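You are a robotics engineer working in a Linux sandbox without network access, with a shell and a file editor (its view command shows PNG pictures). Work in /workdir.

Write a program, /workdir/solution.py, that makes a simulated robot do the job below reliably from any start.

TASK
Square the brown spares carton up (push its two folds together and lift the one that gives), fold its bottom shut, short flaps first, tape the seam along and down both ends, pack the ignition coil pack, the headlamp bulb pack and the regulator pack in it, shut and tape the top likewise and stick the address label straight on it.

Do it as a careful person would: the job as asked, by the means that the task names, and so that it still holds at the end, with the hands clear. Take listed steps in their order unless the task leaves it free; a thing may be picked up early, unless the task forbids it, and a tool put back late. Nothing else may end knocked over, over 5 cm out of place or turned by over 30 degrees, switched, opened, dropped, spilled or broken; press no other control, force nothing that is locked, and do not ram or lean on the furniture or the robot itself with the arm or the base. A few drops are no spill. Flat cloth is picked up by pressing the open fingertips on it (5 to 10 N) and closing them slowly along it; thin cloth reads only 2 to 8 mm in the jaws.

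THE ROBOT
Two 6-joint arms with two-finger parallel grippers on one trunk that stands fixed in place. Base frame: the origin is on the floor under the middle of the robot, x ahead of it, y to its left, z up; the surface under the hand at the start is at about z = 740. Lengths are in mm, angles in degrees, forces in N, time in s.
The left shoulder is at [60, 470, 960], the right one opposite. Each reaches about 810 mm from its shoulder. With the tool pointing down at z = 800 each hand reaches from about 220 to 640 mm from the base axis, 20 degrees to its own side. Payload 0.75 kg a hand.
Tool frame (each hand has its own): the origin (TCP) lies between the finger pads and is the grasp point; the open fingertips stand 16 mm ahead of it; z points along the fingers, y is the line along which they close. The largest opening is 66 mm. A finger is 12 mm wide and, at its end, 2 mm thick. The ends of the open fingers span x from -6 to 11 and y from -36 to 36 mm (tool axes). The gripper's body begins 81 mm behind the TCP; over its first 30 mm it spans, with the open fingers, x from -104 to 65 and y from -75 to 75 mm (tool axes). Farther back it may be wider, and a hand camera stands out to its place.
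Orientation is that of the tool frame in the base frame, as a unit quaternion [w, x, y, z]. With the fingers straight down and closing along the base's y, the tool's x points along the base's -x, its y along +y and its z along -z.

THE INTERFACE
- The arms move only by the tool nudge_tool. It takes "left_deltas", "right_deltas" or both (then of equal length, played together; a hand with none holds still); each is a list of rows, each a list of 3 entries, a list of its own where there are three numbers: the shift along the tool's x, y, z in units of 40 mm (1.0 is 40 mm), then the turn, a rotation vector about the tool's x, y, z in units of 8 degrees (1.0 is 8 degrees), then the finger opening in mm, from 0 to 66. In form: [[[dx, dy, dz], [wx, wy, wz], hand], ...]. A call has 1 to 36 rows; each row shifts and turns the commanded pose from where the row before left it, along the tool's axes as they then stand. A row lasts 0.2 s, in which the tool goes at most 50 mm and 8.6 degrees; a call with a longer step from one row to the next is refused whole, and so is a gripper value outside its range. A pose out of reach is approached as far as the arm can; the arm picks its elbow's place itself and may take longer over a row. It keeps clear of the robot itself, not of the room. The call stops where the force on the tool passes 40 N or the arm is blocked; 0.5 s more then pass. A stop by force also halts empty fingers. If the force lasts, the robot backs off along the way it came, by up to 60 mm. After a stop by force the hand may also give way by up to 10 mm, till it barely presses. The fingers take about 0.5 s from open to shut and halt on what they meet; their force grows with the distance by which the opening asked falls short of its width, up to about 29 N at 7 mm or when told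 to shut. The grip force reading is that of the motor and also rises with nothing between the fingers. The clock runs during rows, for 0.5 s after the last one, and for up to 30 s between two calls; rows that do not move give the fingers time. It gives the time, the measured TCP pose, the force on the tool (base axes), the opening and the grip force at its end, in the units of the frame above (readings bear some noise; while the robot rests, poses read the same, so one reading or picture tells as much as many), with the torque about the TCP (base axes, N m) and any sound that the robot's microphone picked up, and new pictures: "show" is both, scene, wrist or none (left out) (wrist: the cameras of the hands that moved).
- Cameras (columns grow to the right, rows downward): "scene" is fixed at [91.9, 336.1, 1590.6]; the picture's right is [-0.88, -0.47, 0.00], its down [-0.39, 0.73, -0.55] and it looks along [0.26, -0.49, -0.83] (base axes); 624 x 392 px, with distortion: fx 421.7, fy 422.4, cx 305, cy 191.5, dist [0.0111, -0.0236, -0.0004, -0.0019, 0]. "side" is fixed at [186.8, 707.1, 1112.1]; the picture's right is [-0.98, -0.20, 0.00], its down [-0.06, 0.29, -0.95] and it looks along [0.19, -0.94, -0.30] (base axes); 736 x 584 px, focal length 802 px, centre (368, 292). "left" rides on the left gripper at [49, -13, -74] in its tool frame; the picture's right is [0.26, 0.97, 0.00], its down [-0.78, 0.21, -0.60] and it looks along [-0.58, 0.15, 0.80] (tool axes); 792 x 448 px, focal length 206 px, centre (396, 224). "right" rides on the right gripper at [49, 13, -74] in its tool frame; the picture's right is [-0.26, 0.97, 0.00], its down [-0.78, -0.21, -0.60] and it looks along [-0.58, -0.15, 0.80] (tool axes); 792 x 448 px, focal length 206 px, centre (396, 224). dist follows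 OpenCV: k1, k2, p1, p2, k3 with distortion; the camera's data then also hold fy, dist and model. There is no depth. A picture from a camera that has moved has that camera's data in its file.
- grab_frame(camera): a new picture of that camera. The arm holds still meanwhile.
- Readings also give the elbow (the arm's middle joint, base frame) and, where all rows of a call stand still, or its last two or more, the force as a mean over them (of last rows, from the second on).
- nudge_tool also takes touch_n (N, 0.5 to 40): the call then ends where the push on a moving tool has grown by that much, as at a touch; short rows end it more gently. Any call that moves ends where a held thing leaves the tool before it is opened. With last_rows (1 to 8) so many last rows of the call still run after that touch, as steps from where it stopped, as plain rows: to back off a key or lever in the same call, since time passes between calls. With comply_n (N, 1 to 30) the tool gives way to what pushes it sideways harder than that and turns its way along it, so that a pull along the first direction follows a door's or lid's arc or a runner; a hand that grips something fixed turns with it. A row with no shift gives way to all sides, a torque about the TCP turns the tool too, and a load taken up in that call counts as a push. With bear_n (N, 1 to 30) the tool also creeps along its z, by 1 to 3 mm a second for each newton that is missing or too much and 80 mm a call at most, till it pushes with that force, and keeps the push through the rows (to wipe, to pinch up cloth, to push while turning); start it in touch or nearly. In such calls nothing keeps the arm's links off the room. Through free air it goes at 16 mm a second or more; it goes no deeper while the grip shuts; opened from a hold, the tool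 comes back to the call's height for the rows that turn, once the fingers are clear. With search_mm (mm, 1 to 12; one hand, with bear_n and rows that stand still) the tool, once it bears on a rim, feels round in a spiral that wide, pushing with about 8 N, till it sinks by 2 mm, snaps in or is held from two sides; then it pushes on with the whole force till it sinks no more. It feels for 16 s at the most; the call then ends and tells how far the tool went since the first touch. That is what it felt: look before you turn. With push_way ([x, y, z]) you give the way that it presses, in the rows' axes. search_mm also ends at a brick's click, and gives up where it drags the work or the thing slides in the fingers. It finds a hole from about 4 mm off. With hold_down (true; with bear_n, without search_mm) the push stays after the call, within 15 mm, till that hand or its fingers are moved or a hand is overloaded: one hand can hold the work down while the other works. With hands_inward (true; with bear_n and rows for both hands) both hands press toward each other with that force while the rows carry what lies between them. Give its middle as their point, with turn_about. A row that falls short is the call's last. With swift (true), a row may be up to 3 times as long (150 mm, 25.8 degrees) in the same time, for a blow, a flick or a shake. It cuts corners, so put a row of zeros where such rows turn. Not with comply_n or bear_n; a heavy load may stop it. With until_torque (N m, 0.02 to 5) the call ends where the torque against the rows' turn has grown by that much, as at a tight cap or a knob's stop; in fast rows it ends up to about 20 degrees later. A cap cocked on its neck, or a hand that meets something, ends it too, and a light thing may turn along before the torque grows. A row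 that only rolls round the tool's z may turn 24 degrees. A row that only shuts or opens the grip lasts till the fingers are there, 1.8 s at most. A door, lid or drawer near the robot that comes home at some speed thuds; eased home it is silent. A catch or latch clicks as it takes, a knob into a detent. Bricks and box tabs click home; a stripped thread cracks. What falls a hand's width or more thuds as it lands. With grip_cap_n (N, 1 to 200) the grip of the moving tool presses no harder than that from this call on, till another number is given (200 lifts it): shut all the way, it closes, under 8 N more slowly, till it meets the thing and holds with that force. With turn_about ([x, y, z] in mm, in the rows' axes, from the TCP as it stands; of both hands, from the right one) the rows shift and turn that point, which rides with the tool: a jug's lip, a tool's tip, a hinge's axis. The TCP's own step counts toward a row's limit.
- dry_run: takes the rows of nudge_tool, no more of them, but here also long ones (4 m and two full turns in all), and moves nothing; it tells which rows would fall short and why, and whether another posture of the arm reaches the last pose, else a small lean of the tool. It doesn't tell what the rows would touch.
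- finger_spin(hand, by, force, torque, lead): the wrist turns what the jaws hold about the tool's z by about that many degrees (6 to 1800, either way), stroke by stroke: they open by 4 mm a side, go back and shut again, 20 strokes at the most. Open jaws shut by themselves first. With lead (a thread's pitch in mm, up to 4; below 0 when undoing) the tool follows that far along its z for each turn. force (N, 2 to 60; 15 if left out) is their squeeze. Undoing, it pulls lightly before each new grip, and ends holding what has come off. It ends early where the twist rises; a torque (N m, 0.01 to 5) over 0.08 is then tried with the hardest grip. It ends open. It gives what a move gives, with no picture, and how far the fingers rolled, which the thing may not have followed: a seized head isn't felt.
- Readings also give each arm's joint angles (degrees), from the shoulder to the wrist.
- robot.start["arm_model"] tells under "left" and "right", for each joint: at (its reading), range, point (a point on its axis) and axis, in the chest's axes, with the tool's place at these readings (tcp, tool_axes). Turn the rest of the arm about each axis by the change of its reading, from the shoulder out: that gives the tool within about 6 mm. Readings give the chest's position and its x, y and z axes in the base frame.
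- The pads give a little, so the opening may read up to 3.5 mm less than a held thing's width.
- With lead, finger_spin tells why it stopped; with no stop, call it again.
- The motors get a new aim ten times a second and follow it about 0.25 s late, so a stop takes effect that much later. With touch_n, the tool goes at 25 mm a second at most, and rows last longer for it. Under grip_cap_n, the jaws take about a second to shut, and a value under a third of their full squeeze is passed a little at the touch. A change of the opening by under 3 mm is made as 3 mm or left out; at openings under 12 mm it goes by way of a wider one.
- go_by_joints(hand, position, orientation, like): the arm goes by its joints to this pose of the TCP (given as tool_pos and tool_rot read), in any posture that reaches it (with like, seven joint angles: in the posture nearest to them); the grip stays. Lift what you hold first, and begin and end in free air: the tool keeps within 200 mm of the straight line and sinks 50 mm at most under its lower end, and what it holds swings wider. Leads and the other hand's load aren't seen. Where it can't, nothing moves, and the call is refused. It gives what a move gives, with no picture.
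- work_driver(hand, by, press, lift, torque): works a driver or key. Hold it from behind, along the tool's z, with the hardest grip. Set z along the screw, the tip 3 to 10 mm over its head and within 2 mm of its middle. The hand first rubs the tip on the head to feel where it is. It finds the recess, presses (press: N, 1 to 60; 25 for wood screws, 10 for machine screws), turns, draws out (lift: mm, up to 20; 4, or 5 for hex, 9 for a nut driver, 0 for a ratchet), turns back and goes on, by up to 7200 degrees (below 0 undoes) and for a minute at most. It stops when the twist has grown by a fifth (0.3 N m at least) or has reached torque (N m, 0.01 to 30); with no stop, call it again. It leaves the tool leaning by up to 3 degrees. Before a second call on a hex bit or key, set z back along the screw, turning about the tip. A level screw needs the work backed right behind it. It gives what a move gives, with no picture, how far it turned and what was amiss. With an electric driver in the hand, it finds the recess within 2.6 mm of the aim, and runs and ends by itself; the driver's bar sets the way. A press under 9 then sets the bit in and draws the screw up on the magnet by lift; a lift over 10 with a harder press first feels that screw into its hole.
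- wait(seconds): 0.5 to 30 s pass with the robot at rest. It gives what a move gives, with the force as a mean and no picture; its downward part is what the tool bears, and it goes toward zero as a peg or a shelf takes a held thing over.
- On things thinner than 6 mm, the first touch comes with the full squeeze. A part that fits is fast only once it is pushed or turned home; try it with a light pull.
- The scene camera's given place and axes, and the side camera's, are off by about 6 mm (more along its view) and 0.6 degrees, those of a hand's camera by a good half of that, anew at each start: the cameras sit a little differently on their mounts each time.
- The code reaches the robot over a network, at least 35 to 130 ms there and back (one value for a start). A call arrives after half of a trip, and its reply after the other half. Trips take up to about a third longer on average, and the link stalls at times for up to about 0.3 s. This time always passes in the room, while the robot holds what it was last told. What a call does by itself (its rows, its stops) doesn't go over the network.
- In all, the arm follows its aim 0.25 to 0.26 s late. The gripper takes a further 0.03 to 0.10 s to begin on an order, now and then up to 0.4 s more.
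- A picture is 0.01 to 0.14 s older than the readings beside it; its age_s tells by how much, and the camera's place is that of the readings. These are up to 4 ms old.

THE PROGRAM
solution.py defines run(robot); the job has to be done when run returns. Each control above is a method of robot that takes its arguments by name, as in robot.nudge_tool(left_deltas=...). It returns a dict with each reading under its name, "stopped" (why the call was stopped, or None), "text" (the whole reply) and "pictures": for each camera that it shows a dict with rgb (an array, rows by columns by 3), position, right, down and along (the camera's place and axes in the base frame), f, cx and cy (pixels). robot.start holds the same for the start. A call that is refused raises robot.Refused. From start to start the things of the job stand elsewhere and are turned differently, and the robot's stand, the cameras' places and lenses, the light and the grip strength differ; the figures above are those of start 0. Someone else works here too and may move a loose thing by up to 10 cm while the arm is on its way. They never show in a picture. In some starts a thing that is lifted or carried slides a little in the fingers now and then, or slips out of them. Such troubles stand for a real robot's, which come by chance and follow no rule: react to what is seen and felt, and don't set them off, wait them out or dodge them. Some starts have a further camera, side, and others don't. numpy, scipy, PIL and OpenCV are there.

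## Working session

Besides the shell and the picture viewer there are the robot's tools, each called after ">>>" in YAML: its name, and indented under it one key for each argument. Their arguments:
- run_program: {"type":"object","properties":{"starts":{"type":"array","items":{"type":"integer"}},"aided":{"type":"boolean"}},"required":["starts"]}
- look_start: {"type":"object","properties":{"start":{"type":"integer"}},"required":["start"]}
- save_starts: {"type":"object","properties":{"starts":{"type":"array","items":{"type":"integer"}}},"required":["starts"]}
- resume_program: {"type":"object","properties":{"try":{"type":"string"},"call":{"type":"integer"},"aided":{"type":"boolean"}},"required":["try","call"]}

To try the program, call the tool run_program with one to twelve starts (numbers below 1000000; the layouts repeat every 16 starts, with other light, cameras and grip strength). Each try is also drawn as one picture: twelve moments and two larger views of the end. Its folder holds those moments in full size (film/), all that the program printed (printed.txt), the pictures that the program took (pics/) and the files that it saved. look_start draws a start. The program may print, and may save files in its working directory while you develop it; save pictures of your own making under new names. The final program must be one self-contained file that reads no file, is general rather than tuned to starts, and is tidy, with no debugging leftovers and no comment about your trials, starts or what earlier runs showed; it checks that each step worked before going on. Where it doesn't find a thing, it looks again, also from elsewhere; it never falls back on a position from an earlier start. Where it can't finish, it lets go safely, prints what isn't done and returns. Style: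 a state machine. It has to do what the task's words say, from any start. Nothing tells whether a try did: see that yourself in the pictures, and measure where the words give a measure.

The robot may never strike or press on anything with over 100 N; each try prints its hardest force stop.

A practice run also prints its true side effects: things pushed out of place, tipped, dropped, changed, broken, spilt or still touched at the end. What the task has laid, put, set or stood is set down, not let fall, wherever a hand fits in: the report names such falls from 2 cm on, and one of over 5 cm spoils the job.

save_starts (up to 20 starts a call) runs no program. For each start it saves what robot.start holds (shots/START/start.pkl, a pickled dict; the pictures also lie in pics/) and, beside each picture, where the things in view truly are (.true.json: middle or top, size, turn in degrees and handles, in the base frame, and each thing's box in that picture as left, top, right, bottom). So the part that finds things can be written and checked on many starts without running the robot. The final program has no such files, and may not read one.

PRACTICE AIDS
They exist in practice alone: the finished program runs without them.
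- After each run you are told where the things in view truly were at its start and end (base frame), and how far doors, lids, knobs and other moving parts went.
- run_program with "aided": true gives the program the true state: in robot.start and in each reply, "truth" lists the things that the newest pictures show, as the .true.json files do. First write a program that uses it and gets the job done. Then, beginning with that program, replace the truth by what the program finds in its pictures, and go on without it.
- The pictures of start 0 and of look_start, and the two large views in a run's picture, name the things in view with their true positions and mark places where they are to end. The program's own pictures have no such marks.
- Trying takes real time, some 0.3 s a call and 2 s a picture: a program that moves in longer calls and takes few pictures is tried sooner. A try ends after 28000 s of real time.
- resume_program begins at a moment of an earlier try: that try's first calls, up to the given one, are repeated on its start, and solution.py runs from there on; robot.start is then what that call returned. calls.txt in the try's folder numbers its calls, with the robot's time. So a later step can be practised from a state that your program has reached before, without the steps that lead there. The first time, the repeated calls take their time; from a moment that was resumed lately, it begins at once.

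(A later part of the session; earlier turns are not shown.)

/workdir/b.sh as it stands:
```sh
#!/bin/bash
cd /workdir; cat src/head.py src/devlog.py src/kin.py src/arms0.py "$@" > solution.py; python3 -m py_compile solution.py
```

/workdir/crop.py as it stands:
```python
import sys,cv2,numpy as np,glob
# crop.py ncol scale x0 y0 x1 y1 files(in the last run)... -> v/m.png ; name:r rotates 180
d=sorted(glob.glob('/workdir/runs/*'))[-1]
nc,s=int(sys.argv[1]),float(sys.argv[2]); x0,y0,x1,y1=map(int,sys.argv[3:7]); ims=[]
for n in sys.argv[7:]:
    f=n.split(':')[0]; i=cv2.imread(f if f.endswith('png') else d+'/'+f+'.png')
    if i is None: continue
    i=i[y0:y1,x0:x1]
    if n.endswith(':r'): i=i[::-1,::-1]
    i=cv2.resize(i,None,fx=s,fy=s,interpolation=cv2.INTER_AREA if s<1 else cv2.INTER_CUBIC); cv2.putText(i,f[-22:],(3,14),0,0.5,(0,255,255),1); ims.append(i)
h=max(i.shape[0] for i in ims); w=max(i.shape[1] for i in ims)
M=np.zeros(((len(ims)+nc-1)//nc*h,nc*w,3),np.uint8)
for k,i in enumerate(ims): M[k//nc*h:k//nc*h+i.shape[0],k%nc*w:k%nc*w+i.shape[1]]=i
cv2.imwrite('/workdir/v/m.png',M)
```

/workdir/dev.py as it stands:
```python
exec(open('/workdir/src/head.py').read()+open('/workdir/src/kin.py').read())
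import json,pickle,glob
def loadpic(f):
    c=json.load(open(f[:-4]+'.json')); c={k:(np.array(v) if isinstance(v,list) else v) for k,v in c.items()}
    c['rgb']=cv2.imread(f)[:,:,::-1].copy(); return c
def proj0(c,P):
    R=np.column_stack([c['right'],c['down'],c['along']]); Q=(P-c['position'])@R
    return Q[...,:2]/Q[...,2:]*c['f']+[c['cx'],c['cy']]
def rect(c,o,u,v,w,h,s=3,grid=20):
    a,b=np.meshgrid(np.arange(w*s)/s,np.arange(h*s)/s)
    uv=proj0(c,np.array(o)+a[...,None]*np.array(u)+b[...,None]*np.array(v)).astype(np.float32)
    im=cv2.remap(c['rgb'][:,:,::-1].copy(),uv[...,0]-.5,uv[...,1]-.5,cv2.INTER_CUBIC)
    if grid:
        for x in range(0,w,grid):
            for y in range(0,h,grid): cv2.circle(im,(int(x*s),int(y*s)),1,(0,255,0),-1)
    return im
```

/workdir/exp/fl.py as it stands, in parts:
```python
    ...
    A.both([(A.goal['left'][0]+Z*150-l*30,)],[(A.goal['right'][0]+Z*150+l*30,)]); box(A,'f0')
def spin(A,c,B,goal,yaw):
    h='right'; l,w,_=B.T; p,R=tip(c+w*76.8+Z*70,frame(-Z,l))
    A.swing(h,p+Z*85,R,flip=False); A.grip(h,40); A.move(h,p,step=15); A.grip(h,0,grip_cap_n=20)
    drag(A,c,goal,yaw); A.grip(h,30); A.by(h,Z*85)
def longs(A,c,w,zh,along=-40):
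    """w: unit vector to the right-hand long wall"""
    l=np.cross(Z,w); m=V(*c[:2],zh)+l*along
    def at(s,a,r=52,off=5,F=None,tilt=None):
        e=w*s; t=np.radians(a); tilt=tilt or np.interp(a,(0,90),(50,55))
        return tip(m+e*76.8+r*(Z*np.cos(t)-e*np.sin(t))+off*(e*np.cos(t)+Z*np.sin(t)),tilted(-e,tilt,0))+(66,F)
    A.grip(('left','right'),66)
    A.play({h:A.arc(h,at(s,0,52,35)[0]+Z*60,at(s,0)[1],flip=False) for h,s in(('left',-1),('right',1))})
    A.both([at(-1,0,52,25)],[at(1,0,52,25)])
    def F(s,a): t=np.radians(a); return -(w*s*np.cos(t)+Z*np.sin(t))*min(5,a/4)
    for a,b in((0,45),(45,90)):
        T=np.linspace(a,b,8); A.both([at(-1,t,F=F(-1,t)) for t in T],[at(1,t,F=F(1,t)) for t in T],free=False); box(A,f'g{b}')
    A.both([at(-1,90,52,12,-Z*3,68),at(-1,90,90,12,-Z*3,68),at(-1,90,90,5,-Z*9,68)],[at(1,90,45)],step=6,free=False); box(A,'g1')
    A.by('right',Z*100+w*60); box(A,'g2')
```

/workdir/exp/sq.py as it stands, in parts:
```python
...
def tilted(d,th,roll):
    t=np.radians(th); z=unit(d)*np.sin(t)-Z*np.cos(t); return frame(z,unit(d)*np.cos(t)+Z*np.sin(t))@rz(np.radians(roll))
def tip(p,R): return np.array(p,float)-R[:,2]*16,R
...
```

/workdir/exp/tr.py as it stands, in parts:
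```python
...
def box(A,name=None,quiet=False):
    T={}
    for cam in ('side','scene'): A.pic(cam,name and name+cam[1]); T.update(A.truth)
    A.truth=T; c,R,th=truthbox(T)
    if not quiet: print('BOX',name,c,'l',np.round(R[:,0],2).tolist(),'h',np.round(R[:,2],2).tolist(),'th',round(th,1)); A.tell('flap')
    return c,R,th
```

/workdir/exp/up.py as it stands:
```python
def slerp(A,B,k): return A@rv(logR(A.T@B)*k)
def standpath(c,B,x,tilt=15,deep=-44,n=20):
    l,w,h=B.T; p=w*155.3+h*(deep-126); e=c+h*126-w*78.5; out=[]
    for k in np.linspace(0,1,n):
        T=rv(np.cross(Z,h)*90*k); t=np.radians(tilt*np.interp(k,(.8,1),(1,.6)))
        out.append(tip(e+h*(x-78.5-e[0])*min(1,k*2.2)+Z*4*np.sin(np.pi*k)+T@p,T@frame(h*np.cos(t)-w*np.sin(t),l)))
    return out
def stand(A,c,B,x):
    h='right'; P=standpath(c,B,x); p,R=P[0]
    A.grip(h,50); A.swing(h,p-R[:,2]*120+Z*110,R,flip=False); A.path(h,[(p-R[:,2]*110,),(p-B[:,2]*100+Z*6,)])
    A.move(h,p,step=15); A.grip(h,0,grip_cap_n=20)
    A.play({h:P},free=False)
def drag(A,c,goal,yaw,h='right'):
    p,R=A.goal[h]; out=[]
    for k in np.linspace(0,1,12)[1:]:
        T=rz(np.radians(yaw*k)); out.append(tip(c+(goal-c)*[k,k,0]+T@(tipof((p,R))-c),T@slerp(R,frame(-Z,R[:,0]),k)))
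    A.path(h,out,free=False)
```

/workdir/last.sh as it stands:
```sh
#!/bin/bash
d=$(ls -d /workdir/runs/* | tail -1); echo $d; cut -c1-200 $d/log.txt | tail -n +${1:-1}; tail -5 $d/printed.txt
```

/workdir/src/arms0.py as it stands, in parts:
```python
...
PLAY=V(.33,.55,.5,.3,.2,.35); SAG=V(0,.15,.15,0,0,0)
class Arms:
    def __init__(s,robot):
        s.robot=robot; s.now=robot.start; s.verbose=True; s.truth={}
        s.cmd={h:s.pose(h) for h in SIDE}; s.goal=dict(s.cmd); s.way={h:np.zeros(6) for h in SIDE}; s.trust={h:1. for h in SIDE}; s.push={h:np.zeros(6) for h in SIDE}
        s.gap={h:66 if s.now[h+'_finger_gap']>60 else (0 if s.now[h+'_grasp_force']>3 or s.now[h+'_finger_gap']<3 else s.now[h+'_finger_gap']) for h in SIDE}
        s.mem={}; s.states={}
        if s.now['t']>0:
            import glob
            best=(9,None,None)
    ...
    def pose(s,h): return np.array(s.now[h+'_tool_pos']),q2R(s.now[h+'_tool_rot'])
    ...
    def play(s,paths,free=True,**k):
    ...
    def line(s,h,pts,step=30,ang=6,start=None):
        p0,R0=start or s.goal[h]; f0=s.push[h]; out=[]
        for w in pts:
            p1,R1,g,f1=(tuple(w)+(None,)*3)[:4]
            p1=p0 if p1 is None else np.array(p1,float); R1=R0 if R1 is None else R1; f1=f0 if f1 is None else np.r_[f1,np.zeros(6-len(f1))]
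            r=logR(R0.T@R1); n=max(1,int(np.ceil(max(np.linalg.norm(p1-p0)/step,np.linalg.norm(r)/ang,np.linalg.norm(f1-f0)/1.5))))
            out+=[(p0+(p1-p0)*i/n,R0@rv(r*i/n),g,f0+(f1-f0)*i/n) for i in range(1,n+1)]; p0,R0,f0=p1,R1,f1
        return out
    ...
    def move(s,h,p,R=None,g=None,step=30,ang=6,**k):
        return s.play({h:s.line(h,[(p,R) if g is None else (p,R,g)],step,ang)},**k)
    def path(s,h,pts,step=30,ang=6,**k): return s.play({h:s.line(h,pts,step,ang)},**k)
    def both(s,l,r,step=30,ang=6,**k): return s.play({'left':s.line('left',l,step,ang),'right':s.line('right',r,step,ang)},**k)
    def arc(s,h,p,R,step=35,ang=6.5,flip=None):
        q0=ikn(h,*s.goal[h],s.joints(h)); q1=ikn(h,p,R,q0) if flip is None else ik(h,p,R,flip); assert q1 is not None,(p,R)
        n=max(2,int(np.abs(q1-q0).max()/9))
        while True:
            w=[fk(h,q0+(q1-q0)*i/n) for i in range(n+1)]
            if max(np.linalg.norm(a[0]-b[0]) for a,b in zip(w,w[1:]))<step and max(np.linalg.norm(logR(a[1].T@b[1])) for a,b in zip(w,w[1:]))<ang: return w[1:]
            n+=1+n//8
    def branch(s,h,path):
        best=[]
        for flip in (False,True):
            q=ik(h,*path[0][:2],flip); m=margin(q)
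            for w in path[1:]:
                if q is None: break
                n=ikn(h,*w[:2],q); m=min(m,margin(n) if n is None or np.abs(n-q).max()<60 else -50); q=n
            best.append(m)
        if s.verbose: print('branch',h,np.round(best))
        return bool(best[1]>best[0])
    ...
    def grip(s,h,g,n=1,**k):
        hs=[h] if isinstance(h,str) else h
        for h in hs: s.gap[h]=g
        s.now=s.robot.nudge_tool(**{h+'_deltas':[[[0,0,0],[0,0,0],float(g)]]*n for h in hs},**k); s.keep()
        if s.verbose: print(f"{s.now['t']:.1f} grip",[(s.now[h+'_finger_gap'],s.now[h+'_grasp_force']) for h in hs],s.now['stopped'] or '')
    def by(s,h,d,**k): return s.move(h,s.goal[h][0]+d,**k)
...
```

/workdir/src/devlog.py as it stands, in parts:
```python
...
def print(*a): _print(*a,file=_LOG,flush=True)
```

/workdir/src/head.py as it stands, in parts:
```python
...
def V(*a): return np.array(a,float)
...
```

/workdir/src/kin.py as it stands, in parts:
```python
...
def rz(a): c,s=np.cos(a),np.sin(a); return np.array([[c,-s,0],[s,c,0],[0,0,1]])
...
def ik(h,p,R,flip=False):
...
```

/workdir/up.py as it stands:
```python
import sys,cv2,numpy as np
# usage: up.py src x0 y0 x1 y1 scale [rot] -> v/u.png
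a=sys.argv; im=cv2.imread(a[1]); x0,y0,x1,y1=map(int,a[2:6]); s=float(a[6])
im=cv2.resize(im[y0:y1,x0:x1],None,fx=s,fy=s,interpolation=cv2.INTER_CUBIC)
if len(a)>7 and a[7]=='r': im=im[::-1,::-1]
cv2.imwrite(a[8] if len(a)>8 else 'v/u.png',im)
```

View /workdir/v/m.png

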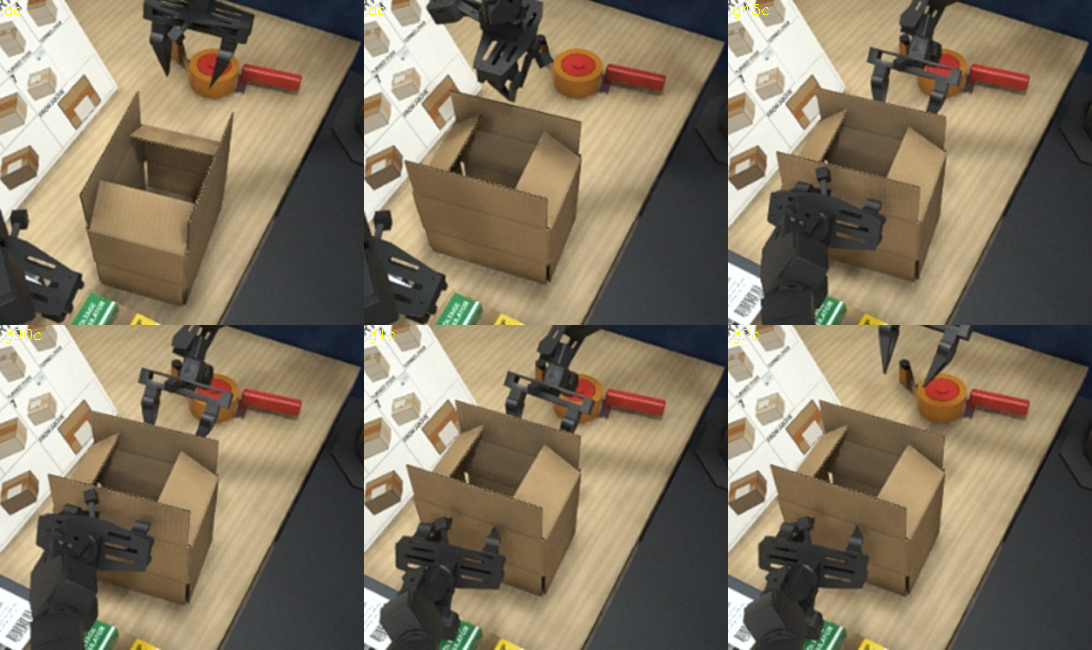

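```bash
cd /workdir
python3 - <<'E'
s=open('exp/up.py').read()
s=s.replace("np.interp(k,(.8,1),(1,.6))","np.interp(k,(.7,1),(1,0))").replace("deep=-44","deep=-52")
s=s.replace("    A.play({h:P},free=False)\n","    A.play({h:P},free=False); A.move(h,A.pose(h)[0]+Z*2,free=False)\n")
open('exp/up.py','w').write(s)
s=open('exp/fl.py').read()
s=s[s.index('def spin'):s.index('def longs')]+'''
def shut(A,c,l,zh,T=55):
    """l: unit vector to the right-hand end; zh: height of the long flaps' creases"""
    def hand(s,along,lat,up,rho=0,g=66,at=0,F=O):
        """along: from the middle, lat: inward from this hand's long crease; at: -1 outer tip, 0 middle, 1 inner tip"""
        e=l*s; n=np.cross(e,Z); R=tilted(-e,T,0)@rz(np.radians(-rho)); p=V(*c[:2],zh)+e*along+n*(lat-76.8)+Z*up
        return tip(p+R[:,1]*at*g/2,R)+(g,e*F[0]+n*F[1]+Z*F[2])
    def two(ws,**k): return A.both([hand(-1,*w) for w in ws],[hand(1,*w) for w in ws],**k)
    def short(a,r=50,off=5):
        t=np.radians(a); return (111.7-r*np.sin(t)+off*np.cos(t),76.8,-3.5+r*np.cos(t)+off*np.sin(t),0,66,0,-V(np.cos(t),0,np.sin(t))*min(4,1+a/25))
    A.grip(('left','right'),66)
    A.play({h:A.arc(h,*hand(s,170,76.8,110)[:2],flip=False) for h,s in(('left',-1),('right',1))})
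    two([(140,76.8,48)])
    two([short(a) for a in np.linspace(0,97,14)],free=False); box(A,'f1')
    for h,s in(('left',-1),('right',1)):
        A.path(h,[hand(s,*short(70)),hand(s,*short(45)[:3]),hand(s,120,76.8,75),hand(s,160,76.8,100),hand(s,160,42,90,20,66,1),hand(s,95,42,55,20,66,1),hand(s,80,60,48,20,66,1)],step=15,free=False)
        A.path(h,[hand(s,72,60,20,20,66,1,-Z*2),hand(s,66,60,-3,20,66,1,-Z*4)],step=6,free=False); box(A,'f2'+h[0])
    two([(66,60,-3,r,66,1,-Z*4) for r in np.linspace(20,70,11)],free=False); box(A,'f3')
    two([(36,37,46,r,g,-1,V(0,1.5,-1.5)) for r,g in zip(np.linspace(70,-40,20),np.interp(np.linspace(0,1,20),(0,.3),(66,40)))],free=False); box(A,'f4')
    two([(36+(a-40)*.3,56*np.sin(np.radians(a))-5*np.cos(np.radians(a)),56*np.cos(np.radians(a))+6*np.sin(np.radians(a)),np.interp(a,(70,90),(-40,0)),40,-1,V(0,np.cos(np.radians(a)),-np.sin(np.radians(a)))*a/16) for a in np.linspace(40,90,11)],free=False); box(A,'f5')
'''
open('exp/fl.py','w').write(s)
E
cat > exp/e1.py <<'E'
def run(robot):
    A=Arms(robot); h='right'
    c,B,th=box(A,'a'); stand(A,c,B,430)
    c,B,th=box(A,'t1'); drag(A,c,V(380,-170,0),0); box(A,'t2')
    A.grip(h,30); A.by(h,Z*90)
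    c,B,th=box(A,'b'); shut(A,c,B[:,0],c[2]+50.5)
E
./b.sh exp/sq.py exp/tr.py exp/up.py exp/fl.py exp/e1.py; rm v/m.png; python3 - <<'E'
from dev import *
exec(open('exp/sq.py').read())
e=-Y; R=tilted(-e,55,0)@rz(np.radians(-45)); print(np.round(R,2), np.cross(e,Z))
E
```

```text
[[-0.7  0.7  0. ]
 [ 0.4  0.4  0.8]
 [ 0.6  0.6 -0.6]] [-1.  0.  0.]
```

>>> resume_program:
  try: "023_start0"
  call: 37
  aided: true

```text
start 0: the program crashed; ended at 100 s after 32 calls; force stops 0; side effects: pk carton left top is still touched; pk carton back bottom is still touched; pk carton left bottom is still touched; picture: runs/032_start0/film.png
truly, at the start (base frame, mm): brown spares carton middle [387.0, -150.0, 742.0], turned -90.0 degrees; ignition coil pack middle [332.0, 198.0, 770.0], turned -90.0 degrees; brown spares carton inside top [342.0, -150.0, 818.0], turned -90.0 degrees; headlamp bulb pack middle [287.0, 90.0, 771.0], turned -90.0 degrees; regulator pack middle [377.0, 90.0, 767.0], turned -90.0 degrees; address label middle [506.0, 120.0, 815.0], turned -90.0 degrees; small goods board middle [332.0, 130.0, 744.0], turned -90.0 degrees; label feeder middle [532.0, 120.0, 777.0], turned -90.0 degrees; brown spares carton left bottom flap middle [302.0, -115.0, 748.0], turned to 0.0 degrees (shut 90.0, open 0.0); brown spares carton front bottom flap middle [298.0, -150.0, 742.0], turned to 0.0 degrees (shut 90.0, open 0.0); brown spares carton left wall middle [387.0, -115.0, 748.0], turned to 2.0 degrees (shut 90.0, open 0.0); brown spares carton left top flap middle [472.0, -115.0, 748.0], turned to 0.0 degrees (shut 90.0, open 0.0); brown spares carton back bottom flap middle [298.0, -300.0, 751.0], turned to 0.0 degrees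 (shut 90.0, open 0.0); brown spares carton back wall middle [387.0, -300.0, 751.0], turned to 178.0 degrees (shut 90.0, open 0.0); brown spares carton front top flap middle [476.0, -150.0, 742.0], turned to 0.0 degrees (shut 90.0, open 0.0); brown spares carton back top flap middle [476.0, -300.0, 751.0], turned to 0.0 degrees (shut 90.0, open 0.0)
truly, at the end (base frame, mm): brown spares carton middle [287.0, -167.0, 862.0], turned -6.0 degrees; ignition coil pack middle [332.0, 198.0, 770.0], turned -90.0 degrees; brown spares carton inside top [302.0, -120.0, 936.0], turned -6.0 degrees; headlamp bulb pack middle [287.0, 90.0, 771.0], turned -90.0 degrees; regulator pack middle [371.0, 86.0, 767.0], turned -87.0 degrees; address label middle [506.0, 120.0, 815.0], turned -90.0 degrees; brown spares carton back bottom flap middle [433.0, -140.0, 965.0], turned to -16.6 degrees (shut 90.0, open 0.0); brown spares carton right bottom flap middle [471.0, -190.0, 934.0], turned to 0.9 degrees (shut 90.0, open 0.0); brown spares carton back wall middle [426.0, -110.0, 883.0], turned to 149.1 degrees (shut 90.0, open 0.0); brown spares carton front bottom flap middle [293.0, -209.0, 941.0], turned to -1.4 degrees (shut 90.0, open 0.0); brown spares carton left bottom flap middle [248.0, -154.0, 966.0], turned to -16.7 degrees (shut 90.0, open 0.0); brown spares carton right wall middle [466.0, -152.0, 859.0], turned to 30.9 degrees (shut 90.0, open 0.0); brown spares carton left wall middle [248.0, -125.0, 887.0], turned to 30.9 degrees (shut 90.0, open 0.0); brown spares carton back top flap middle [421.0, -69.0, 804.0], turned to -1.0 degrees (shut 90.0, open 0.0); brown spares carton front top flap middle [283.0, -124.0, 785.0], turned to 5.5 degrees (shut 90.0,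 open 0.0); brown spares carton left top flap middle [242.0, -85.0, 812.0], turned to -3.0 degrees (shut 90.0, open 0.0)
truly, parts that move: brown spares carton left bottom flap turns from 90 (shut) to 0 (open) degrees: 0 at the start, -16.7 to 11.9 on the way, -16.7 at the end; brown spares carton front bottom flap turns from 90 (shut) to 0 (open) degrees: 0 at the start, -9.7 to 0.1 on the way, -1.4 at the end; brown spares carton left wall turns from 90 (shut) to 0 (open) degrees: 2 at the start, 2 to 94.4 on the way, 30.9 at the end; brown spares carton left top flap turns from 90 (shut) to 0 (open) degrees: 0 at the start, -3 to 0.7 on the way, -3 at the end; brown spares carton back bottom flap turns from 90 (shut) to 0 (open) degrees: 0 at the start, -16.6 to 5.3 on the way, -16.6 at the end; brown spares carton back wall turns from 90 (shut) to 0 (open) degrees: 178 at the start, 85.6 to 178 on the way, 149.1 at the end; brown spares carton front top flap turns from 90 (shut) to 0 (open) degrees: 0 at the start, 0 to 5.5 on the way, 5.5 at the end; brown spares carton back top flap turns from 90 (shut) to 0 (open) degrees: 0 at the start, -1 to 3.6 on the way, -1 at the end
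Traceback (most recent call last):
  File "solution.py", line 286, in run
    c,B,th=box(A,'b'); shut(A,c,B[:,0],c[2]+50.5)
                       ~~~~^^^^^^^^^^^^^^^^^^^^^^
  File "solution.py", line 278, in shut
    two([(66,60,-3,r,66,1,-Z*4) for r in np.linspace(20,70,11)],free=False); box(A,'f3')
    ~~~^^^^^^^^^^^^^^^^^^^^^^^^^^^^^^^^^^^^^^^^^^^^^^^^^^^^^^^^^^^^^^^^^^^^
  File "solution.py", line 268, in two
    def two(ws,**k): return A.both([hand(-1,*w) for w in ws],[hand(1,*w) for w in ws],**k)
                            ~~~~~~^^^^^^^^^^^^^^^^^^^^^^^^^^^^^^^^^^^^^^^^^^^^^^^^^^^^^^^^
  File "solution.py", line 141, in both
    def both(s,l,r,step=30,ang=6,**k): return s.play({'left':s.line('left',l,step,ang),'right':s.line('right',r,step,ang)},**k)
                                              ~~~~~~^^^^^^^^^^^^^^^^^^^^^^^^^^^^^^^^^^^^^^^^^^^^^^^^^^^^^^^^^^^^^^^^^^^^^^^^^^^
  File "solution.py", line 98, in play
    aims={h:s.aims(h,v) for h,v in paths.items()}
            ~~~~~~^^^^^
  File "solution.py", line 90, in aims
    if margin(n)<1: print('!! reach',h,j,len(path),w[0],n); raise RuntimeError('reach')
                                                            ^^^^^^^^^^^^^^^^^^^^^^^^^^^
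RuntimeError: reach
```

```bash
cd /workdir && ./last.sh 9; python3 crop.py 3 1.3 170 20 450 270 f1c f2lc f2rc f3c f4c f5c 2>/dev/null
```

```text
/workdir/runs/032_start0
66.0 r 511 -276 939 err 4 -7 5 est 0 2 -4 g 3.0 
66.8 r 511 -276 939 err 0 0 -2 est 0 0 1 g 2.8 
BOX t1 [ 434.  -304.8  873.2] l [0.07, -1.0, -0.0] h [-0.1, -0.01, -0.99] th 80.8
   TRUTH back B:5; back T:4; front B:0; front T:1; left B:0; left T:0; right B:-0
69.6 r 459 -145 940 err 2 -4 0 est 0 2 0 g 2.8 
BOX t2 [ 388.5 -189.9  866.3] l [0.07, -1.0, -0.0] h [-0.0, 0.0, -1.0] th 94.4
   TRUTH back B:2; back T:0; front B:0; front T:1; left B:0; left T:0; right B:-0
70.7 grip [(29.8, 0.1)] 
72.0 r 455 -140 1025 err -2 2 -6 est -1 -2 5 g 29.8 
BOX b [ 388.6 -189.9  866.2] l [0.07, -1.0, -0.0] h [0.0, 0.0, -1.0] th 94.3
   TRUTH back B:1; back T:0; front B:0; left B:0; left T:0; right B:-0
73.3 grip [(65.8, 0.0), (65.8, 0.0)] 
79.6 l 376 -10 1033 err -1 -2 -3 est -1 4 3 g 65.8 
79.6 r 400 -373 1034 err -1 0 -2 est 0 0 0 g 65.8 
80.8 l 379 -39 970 err 1 -1 -4 est -1 3 2 g 65.8 
80.8 r 398 -342 973 err 0 0 -1 est 0 0 0 g 65.8 
84.2 l 388 -116 943 err 4 -1 22 est 2 -5 -15 g 66.0 
84.2 r 399 -274 921 err 6 -9 0 est -1 6 -6 g 66.0 
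BOX f1 [ 333.1 -161.6  866.3] l [0.31, -0.95, 0.0] h [0.0, 0.0, -1.0] th 27.6
   TRUTH back B:-8; back T:-1; front B:-10; left B:12; left T:0; right B:7; right T:-0
89.9 l 338 -106 987 err 3 1 4 est -1 -1 0 g 66.0 
92.2 l 351 -122 962 err 15 -1 30 est -1 -4 -16 g 66.0 
BOX f2l [ 356.8 -138.   874. ] l [0.99, -0.1, -0.13] h [-0.07, 0.47, -0.88] th 32.8
   TRUTH back B:-16; back T:-1; front B:-1; front T:5; left B:-16; left T:-2; right B:1
97.9 r 442 -273 979 err 0 0 -4 est 0 -1 1 g 65.8 
100.3 r 439 -260 924 err -2 -1 -8 est -1 -1 1 g 65.8 
BOX f2r [ 356.7 -138.6  872.6] l [0.99, -0.11, -0.12] h [-0.06, 0.46, -0.89] th 30.9
   TRUTH back B:-16; back T:-1; front B:-1; front T:5; left B:-17; left T:-3; right B:1
!! reach left 8 11 [ 351.2 -129.6  946.4] [ 57.3  38.7  69.9  51.3  30.4 175.3]
            ~~~~~~^^^^^
  File "solution.py", line 90, in aims
    if margin(n)<1: print('!! reach',h,j,len(path),w[0],n); raise RuntimeError('reach')
                                                            ^^^^^^^^^^^^^^^^^^^^^^^^^^^
RuntimeError: reach
```

View /workdir/v/m.png

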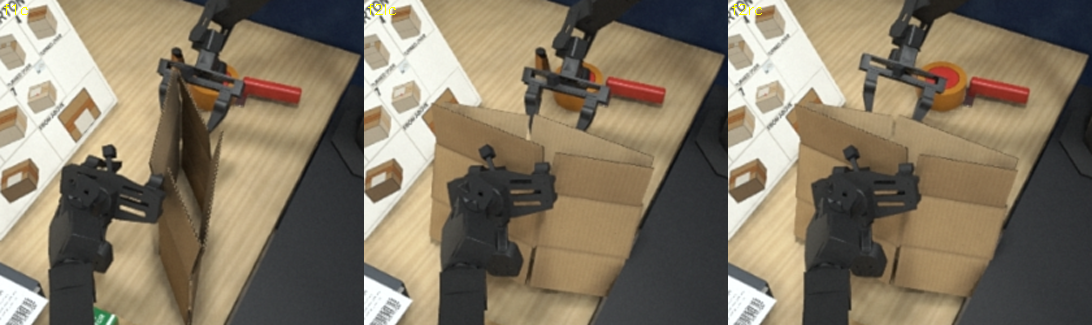

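```bash
cd /workdir && grep -n " 7[23]\.\| 79\.\| 80\." runs/032_start0/calls.txt; python3 - <<'E'
s=open('exp/fl.py').read()
s=s.replace("""    two([short(a) for a in np.linspace(0,97,14)],free=False); box(A,'f1')
""","""    for a in (0,6,12,18,26,35):
        two([short(a)],free=False); box(A,f'f{a}')
    return
    two([short(a) for a in np.linspace(0,97,14)],free=False); box(A,'f1')
""")
open('/tmp/fl.py','w').write(s)
E
cat > exp/e1.py <<'E'
def run(robot):
    A=Arms(robot); h='right'
    c,B,th=box(A,'b'); shut(A,c,B[:,0],c[2]+50.5)
E
./b.sh exp/sq.py exp/tr.py exp/up.py /tmp/fl.py exp/e1.py; rm v/m.png
```

```text
53:53 72.0 s nudge_tool
54:54 72.0 s grab_frame
55:55 72.1 s grab_frame
56:56 73.3 s nudge_tool
57:57 79.6 s nudge_tool
58:58 80.8 s nudge_tool
```

>>> resume_program:
  try: "032_start0"
  call: 55
  aided: true

```text
start 0: the program ran to its end; ended at 87 s after 23 calls; force stops 0; side effects: pk carton left bottom is still touched; pk carton back bottom is still touched; pk carton right bottom is still touched; picture: runs/033_start0/film.png
truly, at the start (base frame, mm): brown spares carton middle [387.0, -150.0, 742.0], turned -90.0 degrees; ignition coil pack middle [332.0, 198.0, 770.0], turned -90.0 degrees; brown spares carton inside top [342.0, -150.0, 818.0], turned -90.0 degrees; headlamp bulb pack middle [287.0, 90.0, 771.0], turned -90.0 degrees; regulator pack middle [377.0, 90.0, 767.0], turned -90.0 degrees; address label middle [506.0, 120.0, 815.0], turned -90.0 degrees; small goods board middle [332.0, 130.0, 744.0], turned -90.0 degrees; label feeder middle [532.0, 120.0, 777.0], turned -90.0 degrees; brown spares carton left bottom flap middle [302.0, -115.0, 748.0], turned to 0.0 degrees (shut 90.0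, open 0.0); brown spares carton front bottom flap middle [298.0, -150.0, 742.0], turned to 0.0 degrees (shut 90.0, open 0.0); brown spares carton left wall middle [387.0, -115.0, 748.0], turned to 2.0 degrees (shut 90.0, open 0.0); brown spares carton left top flap middle [472.0, -115.0, 748.0], turned to 0.0 degrees (shut 90.0, open 0.0); brown spares carton back bottom flap middle [298.0, -300.0, 751.0], turned to 0.0 degrees (shut 90.0, open 0.0); brown spares carton back wall middle [387.0, -300.0, 751.0], turned to 178.0 degrees (shut 90.0, open 0.0); brown spares carton front top flap middle [476.0, -150.0, 742.0], turned to 0.0 degrees (shut 90.0, open 0.0); brown spares carton back top flap middle [476.0, -300.0, 751.0], turned to 0.0 degrees (shut 90.0, open 0.0)
truly, at the end (base frame, mm): brown spares carton middle [268.0, -166.0, 866.0], turned -92.0 degrees; ignition coil pack middle [332.0, 198.0, 770.0], turned -90.0 degrees; brown spares carton inside top [345.0, -169.0, 911.0], turned -92.0 degrees; headlamp bulb pack middle [287.0, 90.0, 771.0], turned -90.0 degrees; regulator pack middle [371.0, 86.0, 767.0], turned -87.0 degrees; address label middle [506.0, 120.0, 815.0], turned -90.0 degrees; brown spares carton right bottom flap middle [341.0, -277.0, 950.0], turned to 16.2 degrees (shut 90.0, open 0.0); brown spares carton left bottom flap middle [346.0, -87.0, 944.0], turned to 37.1 degrees (shut 90.0, open 0.0); brown spares carton right wall middle [340.0, -288.0, 866.0], turned to 84.4 degrees (shut 90.0, open 0.0); brown spares carton left wall middle [349.0, -64.0, 866.0], turned to 84.4 degrees (shut 90.0, open 0.0); brown spares carton back bottom flap middle [420.0, -186.0, 955.0], turned to 1.1 degrees (shut 90.0, open 0.0); brown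 spares carton back wall middle [421.0, -187.0, 866.0], turned to 95.6 degrees (shut 90.0, open 0.0); brown spares carton front bottom flap middle [268.0, -166.0, 955.0], turned to -1.1 degrees (shut 90.0, open 0.0); brown spares carton right top flap middle [340.0, -288.0, 782.0], turned to -0.0 degrees (shut 90.0, open 0.0); brown spares carton left top flap middle [349.0, -64.0, 782.0], turned to 0.0 degrees (shut 90.0, open 0.0); brown spares carton back top flap middle [420.0, -186.0, 778.0], turned to 0.9 degrees (shut 90.0, open 0.0)
truly, parts that move: brown spares carton left bottom flap turns from 90 (shut) to 0 (open) degrees: 0 at the start, 0 to 37.1 on the way, 37.1 at the end; brown spares carton front bottom flap turns from 90 (shut) to 0 (open) degrees: 0 at the start, -1.1 to 0.1 on the way, -1.1 at the end; brown spares carton left wall turns from 90 (shut) to 0 (open) degrees: 2 at the start, 2 to 94.4 on the way, 84.4 at the end; brown spares carton left top flap turns from 90 (shut) to 0 (open) degrees: 0 at the start, 0 to 0 on the way, 0 at the end; brown spares carton back bottom flap turns from 90 (shut) to 0 (open) degrees: 0 at the start, -8.8 to 5.3 on the way, 1.1 at the end; brown spares carton back wall turns from 90 (shut) to 0 (open) degrees: 178 at the start, 85.6 to 178 on the way, 95.6 at the end; brown spares carton front top flap turns from 90 (shut) to 0 (open) degrees: 0 at the start, 0 to 1.3 on the way, 0.6 at the end; brown spares carton back top flap turns from 90 (shut) to 0 (open) degrees: 0 at the start, 0 to 3.6 on the way, 0.9 at the end
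```

```bash
cd /workdir && ./last.sh 9; python3 crop.py 3 1.6 210 50 420 270 f0c f6c f12c f18c f26c f35c 2>/dev/null
```

```text
/workdir/runs/033_start0
81.8 l 380 -61 971 err 1 0 -1 est -1 1 2 g 65.8 
81.8 r 397 -318 972 err -1 1 0 est 1 1 0 g 66.0 
BOX f0 [ 348.  -189.   866.3] l [-0.09, -1.0, -0.0] h [0.0, 0.0, -1.0] th 87.2
   TRUTH back B:1; back T:0; front B:0; left B:4; left T:0; right B:2; right T:-0
82.7 l 383 -63 970 err 3 3 -3 est -1 0 0 g 65.8 
82.7 r 397 -316 972 err 0 -1 0 est 0 3 -1 g 66.0 
BOX f6 [ 345.3 -187.5  866.3] l [-0.06, -1.0, -0.0] h [0.0, 0.0, -1.0] th 86.7
   TRUTH back B:1; back T:0; front B:0; left B:6; left T:0; right B:4; right T:-0
83.6 l 386 -67 969 err 5 4 -3 est -1 -3 0 g 65.6 
83.6 r 397 -312 973 err 1 -3 1 est 1 5 -2 g 66.0 
BOX f12 [ 345.  -187.   866.3] l [-0.05, -1.0, -0.0] h [-0.0, 0.0, -1.0] th 86.7
   TRUTH back B:1; back T:0; front B:0; left B:10; left T:0; right B:8; right T:-0
84.5 l 388 -70 970 err 7 6 -2 est -1 -4 -1 g 65.6 
84.5 r 397 -309 972 err 1 -5 1 est 0 6 -2 g 66.0 
BOX f18 [ 344.5 -185.8  866.3] l [-0.05, -1.0, 0.0] h [0.0, -0.0, -1.0] th 86.9
   TRUTH back B:1; back T:0; front B:0; left B:14; left T:0; right B:11; right T:-0
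85.4 l 389 -76 967 err 7 7 -2 est 0 -6 -1 g 65.6 
85.4 r 397 -301 967 err 1 -4 -2 est 1 6 -2 g 66.0 
BOX f26 [ 342.5 -180.   866.3] l [-0.04, -1.0, -0.0] h [0.0, 0.0, -1.0] th 86.0
   TRUTH back B:1; back T:0; front B:0; left B:26; left T:0; right B:14; right T:-0
86.4 l 389 -83 962 err 7 7 -5 est 0 -7 -1 g 65.8 
86.4 r 398 -298 965 err 3 -8 -1 est 1 8 -3 g 66.0 
BOX f35 [ 344.5 -176.2  866.3] l [-0.04, -1.0, -0.0] h [0.0, 0.0, -1.0] th 84.4
   TRUTH back B:1; back T:1; front B:-1; left B:37; left T:0; right B:16; right T:-0
```

View /workdir/v/m.png

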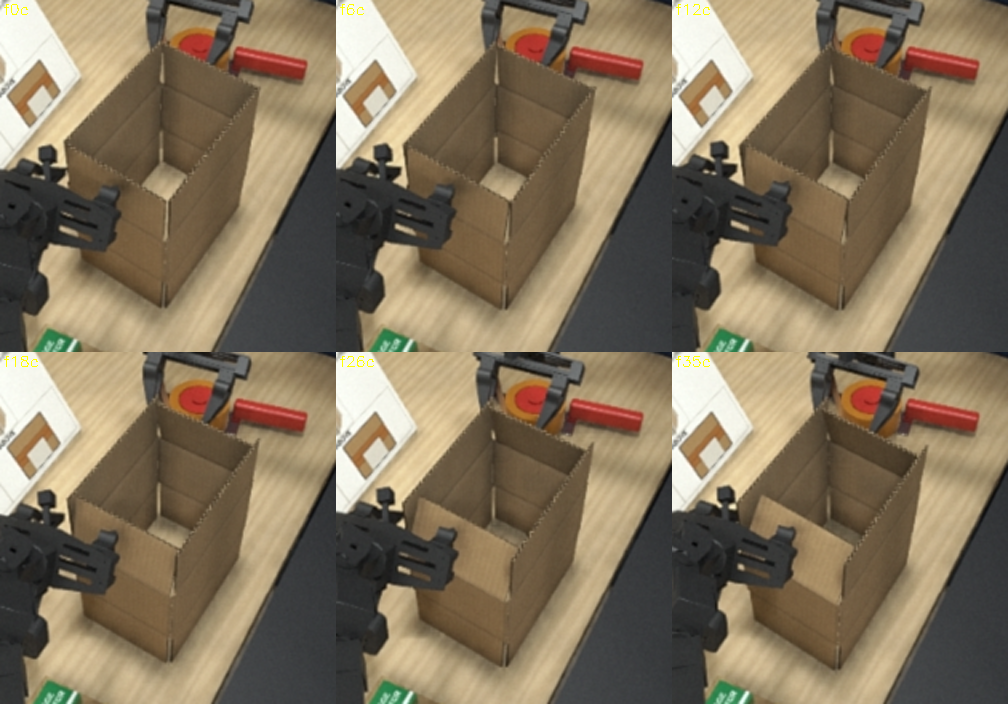

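```bash
cd /workdir && python3 - <<'E'
s=open('src/arms0.py').read()
s=s.replace("class Arms:","""HULL=np.array([[0,36,16],[0,-36,16],[20,75,-81],[20,-75,-81],[-20,75,-81],[-20,-75,-81],[65,13,-74],[65,-13,-74],[-104,30,-90],[-104,-30,-90],[-115,0,-130],[0,0,-200]])
def lowest(p,R): return p[2]+(HULL@R[2]).min()
class Arms:""")
s=s.replace("    def branch(s,h,path):","""    def over(s,h,p,R,floor,flip=None):
        up=lambda p,R:(p+Z*max(0,floor-lowest(p,R)),R); keep=s.goal[h]; first=s.line(h,[up(*keep)])
        s.goal[h]=first[-1][:2]; mid=[up(*w) for w in s.arc(h,*up(p,R),flip=flip)]; s.goal[h]=keep
        return first+s.line(h,mid+[(p,R)],36,7,start=first[-1][:2])
    def branch(s,h,path):""")
open('src/arms0.py','w').write(s)
s=open('exp/fl.py').read()
s=s.replace("A.play({h:A.arc(h,*hand(s,170,76.8,110)[:2],flip=False) for h,s in(('left',-1),('right',1))})","A.play({h:A.over(h,*hand(s,170,76.8,110)[:2],zh+100,flip=False) for h,s in(('left',-1),('right',1))})")
open('exp/fl.py','w').write(s)
E
cat > /tmp/t.py <<'E'
import sys; sys.path.insert(0,'/workdir')
from dev import *
exec(open('/workdir/exp/sq.py').read())
for h,s in(('left',-1),('right',1)):
  for cx,cy in((380,-190),(380,-100),(430,-150)):
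    for flip in (0,1):
      print(h,cx,cy,flip,[ik(h,*tip(V(cx,cy-s*66,916),tilted(Y*s,55,0)@rz(np.radians(-r))),flip)[3:].round().tolist() for r in(-40,0,70)])
E
python3 /tmp/t.py
```

```text
left 380 -190 0 [[58.0, 36.0, 64.0], [58.0, 36.0, 104.0], [58.0, 36.0, 174.0]]
left 380 -190 1 [[-122.0, -36.0, -116.0], [-122.0, -36.0, -76.0], [-122.0, -36.0, -6.0]]
left 380 -100 0 [[71.0, 37.0, 44.0], [71.0, 37.0, 84.0], [71.0, 37.0, 154.0]]
left 380 -100 1 [[-109.0, -37.0, -136.0], [-109.0, -37.0, -96.0], [-109.0, -37.0, -26.0]]
left 430 -150 0 [[59.0, 42.0, 59.0], [59.0, 42.0, 99.0], [59.0, 42.0, 169.0]]
left 430 -150 1 [[-121.0, -42.0, -121.0], [-121.0, -42.0, -81.0], [-121.0, -42.0, -11.0]]
right 380 -190 0 [[67.0, 62.0, 94.0], [67.0, 62.0, 54.0], [67.0, 62.0, -16.0]]
right 380 -190 1 [[-113.0, -62.0, -86.0], [-113.0, -62.0, -126.0], [-113.0, -62.0, 164.0]]
right 380 -100 0 [[74.0, 52.0, 100.0], [74.0, 52.0, 60.0], [74.0, 52.0, -10.0]]
right 380 -100 1 [[-106.0, -52.0, -80.0], [-106.0, -52.0, -120.0], [-106.0, -52.0, 170.0]]
right 430 -150 0 [[67.0, 61.0, 101.0], [67.0, 61.0, 61.0], [67.0, 61.0, -9.0]]
right 430 -150 1 [[-113.0, -61.0, -79.0], [-113.0, -61.0, -119.0], [-113.0, -61.0, 171.0]]
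```

```bash
cd /workdir && sed -i 's/n=np.cross(e,Z); R=tilted(-e,T,0)@rz(np.radians(-rho))/n=np.cross(Z,e); R=tilted(-e,T,0)@rz(np.radians(rho))/; s/tip(p+R\[:,1\]\*at\*g\/2,R)/tip(p-R[:,1]*at*g\/2,R)/' exp/fl.py && ./b.sh exp/sq.py exp/tr.py exp/up.py exp/fl.py exp/e1.py; rm v/m.png
```

```text
(no output)
```

>>> resume_program:
  try: "032_start0"
  call: 55
  aided: true

```text
start 0: the program ran to its end; ended at 113 s after 25 calls; force stops 0; side effects: pk carton left bottom is still touched; pk carton back bottom is still touched; pk carton front bottom is still touched; picture: runs/034_start0/film.png
truly, at the start (base frame, mm): brown spares carton middle [387.0, -150.0, 742.0], turned -90.0 degrees; ignition coil pack middle [332.0, 198.0, 770.0], turned -90.0 degrees; brown spares carton inside top [342.0, -150.0, 818.0], turned -90.0 degrees; headlamp bulb pack middle [287.0, 90.0, 771.0], turned -90.0 degrees; regulator pack middle [377.0, 90.0, 767.0], turned -90.0 degrees; address label middle [506.0, 120.0, 815.0], turned -90.0 degrees; small goods board middle [332.0, 130.0, 744.0], turned -90.0 degrees; label feeder middle [532.0, 120.0, 777.0], turned -90.0 degrees; brown spares carton left bottom flap middle [302.0, -115.0, 748.0], turned to 0.0 degrees (shut 90.0, open 0.0); brown spares carton front bottom flap middle [298.0, -150.0, 742.0], turned to 0.0 degrees (shut 90.0, open 0.0); brown spares carton left wall middle [387.0, -115.0, 748.0], turned to 2.0 degrees (shut 90.0, open 0.0); brown spares carton left top flap middle [472.0, -115.0, 748.0], turned to 0.0 degrees (shut 90.0, open 0.0); brown spares carton back bottom flap middle [298.0, -300.0, 751.0], turned to 0.0 degrees (shut 90.0, open 0.0); brown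 spares carton back wall middle [387.0, -300.0, 751.0], turned to 178.0 degrees (shut 90.0, open 0.0); brown spares carton front top flap middle [476.0, -150.0, 742.0], turned to 0.0 degrees (shut 90.0, open 0.0); brown spares carton back top flap middle [476.0, -300.0, 751.0], turned to 0.0 degrees (shut 90.0, open 0.0)
truly, at the end (base frame, mm): brown spares carton middle [286.0, -224.0, 866.0], turned -66.0 degrees; ignition coil pack middle [332.0, 198.0, 770.0], turned -90.0 degrees; brown spares carton inside top [356.0, -193.0, 911.0], turned -66.0 degrees; headlamp bulb pack middle [287.0, 90.0, 771.0], turned -90.0 degrees; regulator pack middle [371.0, 86.0, 767.0], turned -87.0 degrees; address label middle [506.0, 120.0, 815.0], turned -90.0 degrees; brown spares carton right bottom flap middle [389.0, -263.0, 913.0], turned to 90.1 degrees (shut 90.0, open 0.0); brown spares carton back bottom flap middle [424.0, -170.0, 955.0], turned to 7.7 degrees (shut 90.0, open 0.0); brown spares carton left bottom flap middle [326.0, -129.0, 911.0], turned to 92.6 degrees (shut 90.0, open 0.0); brown spares carton front bottom flap middle [321.0, -209.0, 917.0], turned to 90.4 degrees (shut 90.0, open 0.0); brown spares carton back wall middle [429.0, -168.0, 866.0], turned to 92.5 degrees (shut 90.0, open 0.0); brown spares carton right wall middle [403.0, -299.0, 866.0], turned to 87.5 degrees (shut 90.0, open 0.0); brown spares carton left wall middle [313.0, -94.0, 866.0], turned to 87.5 degrees (shut 90.0, open 0.0); brown spares carton back top flap middle [431.0, -168.0, 778.0], turned to -2.9 degrees (shut 90.0, open 0.0); brown spares carton right top flap middle [402.0, -299.0, 781.0], turned to -0.0 degrees (shut 90.0, open 0.0); brown spares carton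 left top flap middle [313.0, -94.0, 781.0], turned to 0.0 degrees (shut 90.0, open 0.0)
truly, parts that move: brown spares carton left bottom flap turns from 90 (shut) to 0 (open) degrees: 0 at the start, 0 to 98.7 on the way, 92.6 at the end; brown spares carton front bottom flap turns from 90 (shut) to 0 (open) degrees: 0 at the start, 0 to 90.4 on the way, 90.4 at the end; brown spares carton left wall turns from 90 (shut) to 0 (open) degrees: 2 at the start, 2 to 94.3 on the way, 87.5 at the end; brown spares carton left top flap turns from 90 (shut) to 0 (open) degrees: 0 at the start, 0 to 0 on the way, 0 at the end; brown spares carton back bottom flap turns from 90 (shut) to 0 (open) degrees: 0 at the start, 0 to 21.6 on the way, 7.7 at the end; brown spares carton back wall turns from 90 (shut) to 0 (open) degrees: 178 at the start, 85.7 to 178 on the way, 92.5 at the end; brown spares carton front top flap turns from 90 (shut) to 0 (open) degrees: 0 at the start, -0.8 to 2.1 on the way, -0.7 at the end; brown spares carton back top flap turns from 90 (shut) to 0 (open) degrees: 0 at the start, -2.9 to 1.7 on the way, -2.9 at the end
```

```bash
cd /workdir && ./last.sh 5; python3 crop.py 3 1.4 190 30 440 270 f1c f2lc f2rc f3c f4c f5c 2>/dev/null
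```

```text
/workdir/runs/034_start0
80.2 l 374 -9 1030 err -2 -2 -6 est -3 7 3 g 65.8 
80.2 r 400 -372 1035 err 0 1 0 est 0 -1 0 g 65.8 
81.3 l 379 -39 970 err 1 -2 -4 est -2 4 2 g 65.8 
81.3 r 398 -342 972 err -1 1 -1 est 0 -1 0 g 65.8 
84.8 l 381 -115 916 err -2 1 -5 est 0 2 -2 g 65.8 
84.8 r 393 -262 926 err 0 2 5 est 1 -1 -6 g 66.0 
BOX f1 [ 387.  -180.5  866.3] l [0.06, -1.0, 0.0] h [-0.0, -0.0, -1.0] th 87.8
   TRUTH back B:1; front B:0; front T:0; left B:99; left T:0; right B:108; right T:-0
90.5 l 428 -100 981 err -2 0 -2 est 1 -1 1 g 65.8 
92.9 l 431 -113 927 err -1 1 -5 est 0 -1 -2 g 65.6 
BOX f2l [ 387.  -180.5  866.4] l [0.06, -1.0, 0.0] h [0.0, -0.0, -1.0] th 87.8
   TRUTH back B:1; back T:0; front B:0; front T:0; left B:96; left T:0; right B:108; right T:-0
98.6 r 346 -280 982 err -1 -1 -1 est 0 0 0 g 65.8 
100.9 r 347 -266 935 err 1 0 3 est -1 1 -6 g 65.0 
BOX f2r [ 388.  -180.5  866.3] l [0.06, -1.0, -0.0] h [0.0, 0.0, -1.0] th 87.7
   TRUTH back B:1; back T:1; front B:0; left B:96; left T:0; right B:105; right T:-0
103.8 l 434 -115 944 err 21 12 -4 est -3 -4 -3 g 65.6 
103.8 r 361 -246 954 err -3 7 6 est 2 -4 -3 g 65.2 
BOX f3 [ 385.7 -178.8  866.3] l [0.01, -1.0, 0.0] h [-0.0, -0.0, -1.0] th 88.5
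   TRUTH back B:22; front B:38; front T:2; left B:97; left T:0; right B:101; right T:-0
108.8 l 427 -136 976 err 17 11 -7 est -3 -5 0 g 40.4 
108.8 r 364 -233 983 err -2 0 1 est 4 2 -1 g 40.2 
BOX f4 [ 385.2 -184.5  866.3] l [0.18, -0.98, 0.0] h [-0.0, -0.0, -1.0] th 88.8
   TRUTH back B:15; back T:2; front B:41; front T:-1; left B:87; right B:85; right T:-0
112.5 l 390 -121 921 err 5 5 -11 est -1 -1 -1 g 40.2 
112.5 r 396 -251 942 err 4 3 10 est -2 -1 -11 g 39.8 
BOX f5 [ 357.6 -196.3  866.3] l [0.4, -0.92, 0.0] h [0.0, 0.0, -1.0] th 87.5
   TRUTH back B:8; back T:-3; front B:90; left B:93; left T:0; right B:90; right T:-0
```

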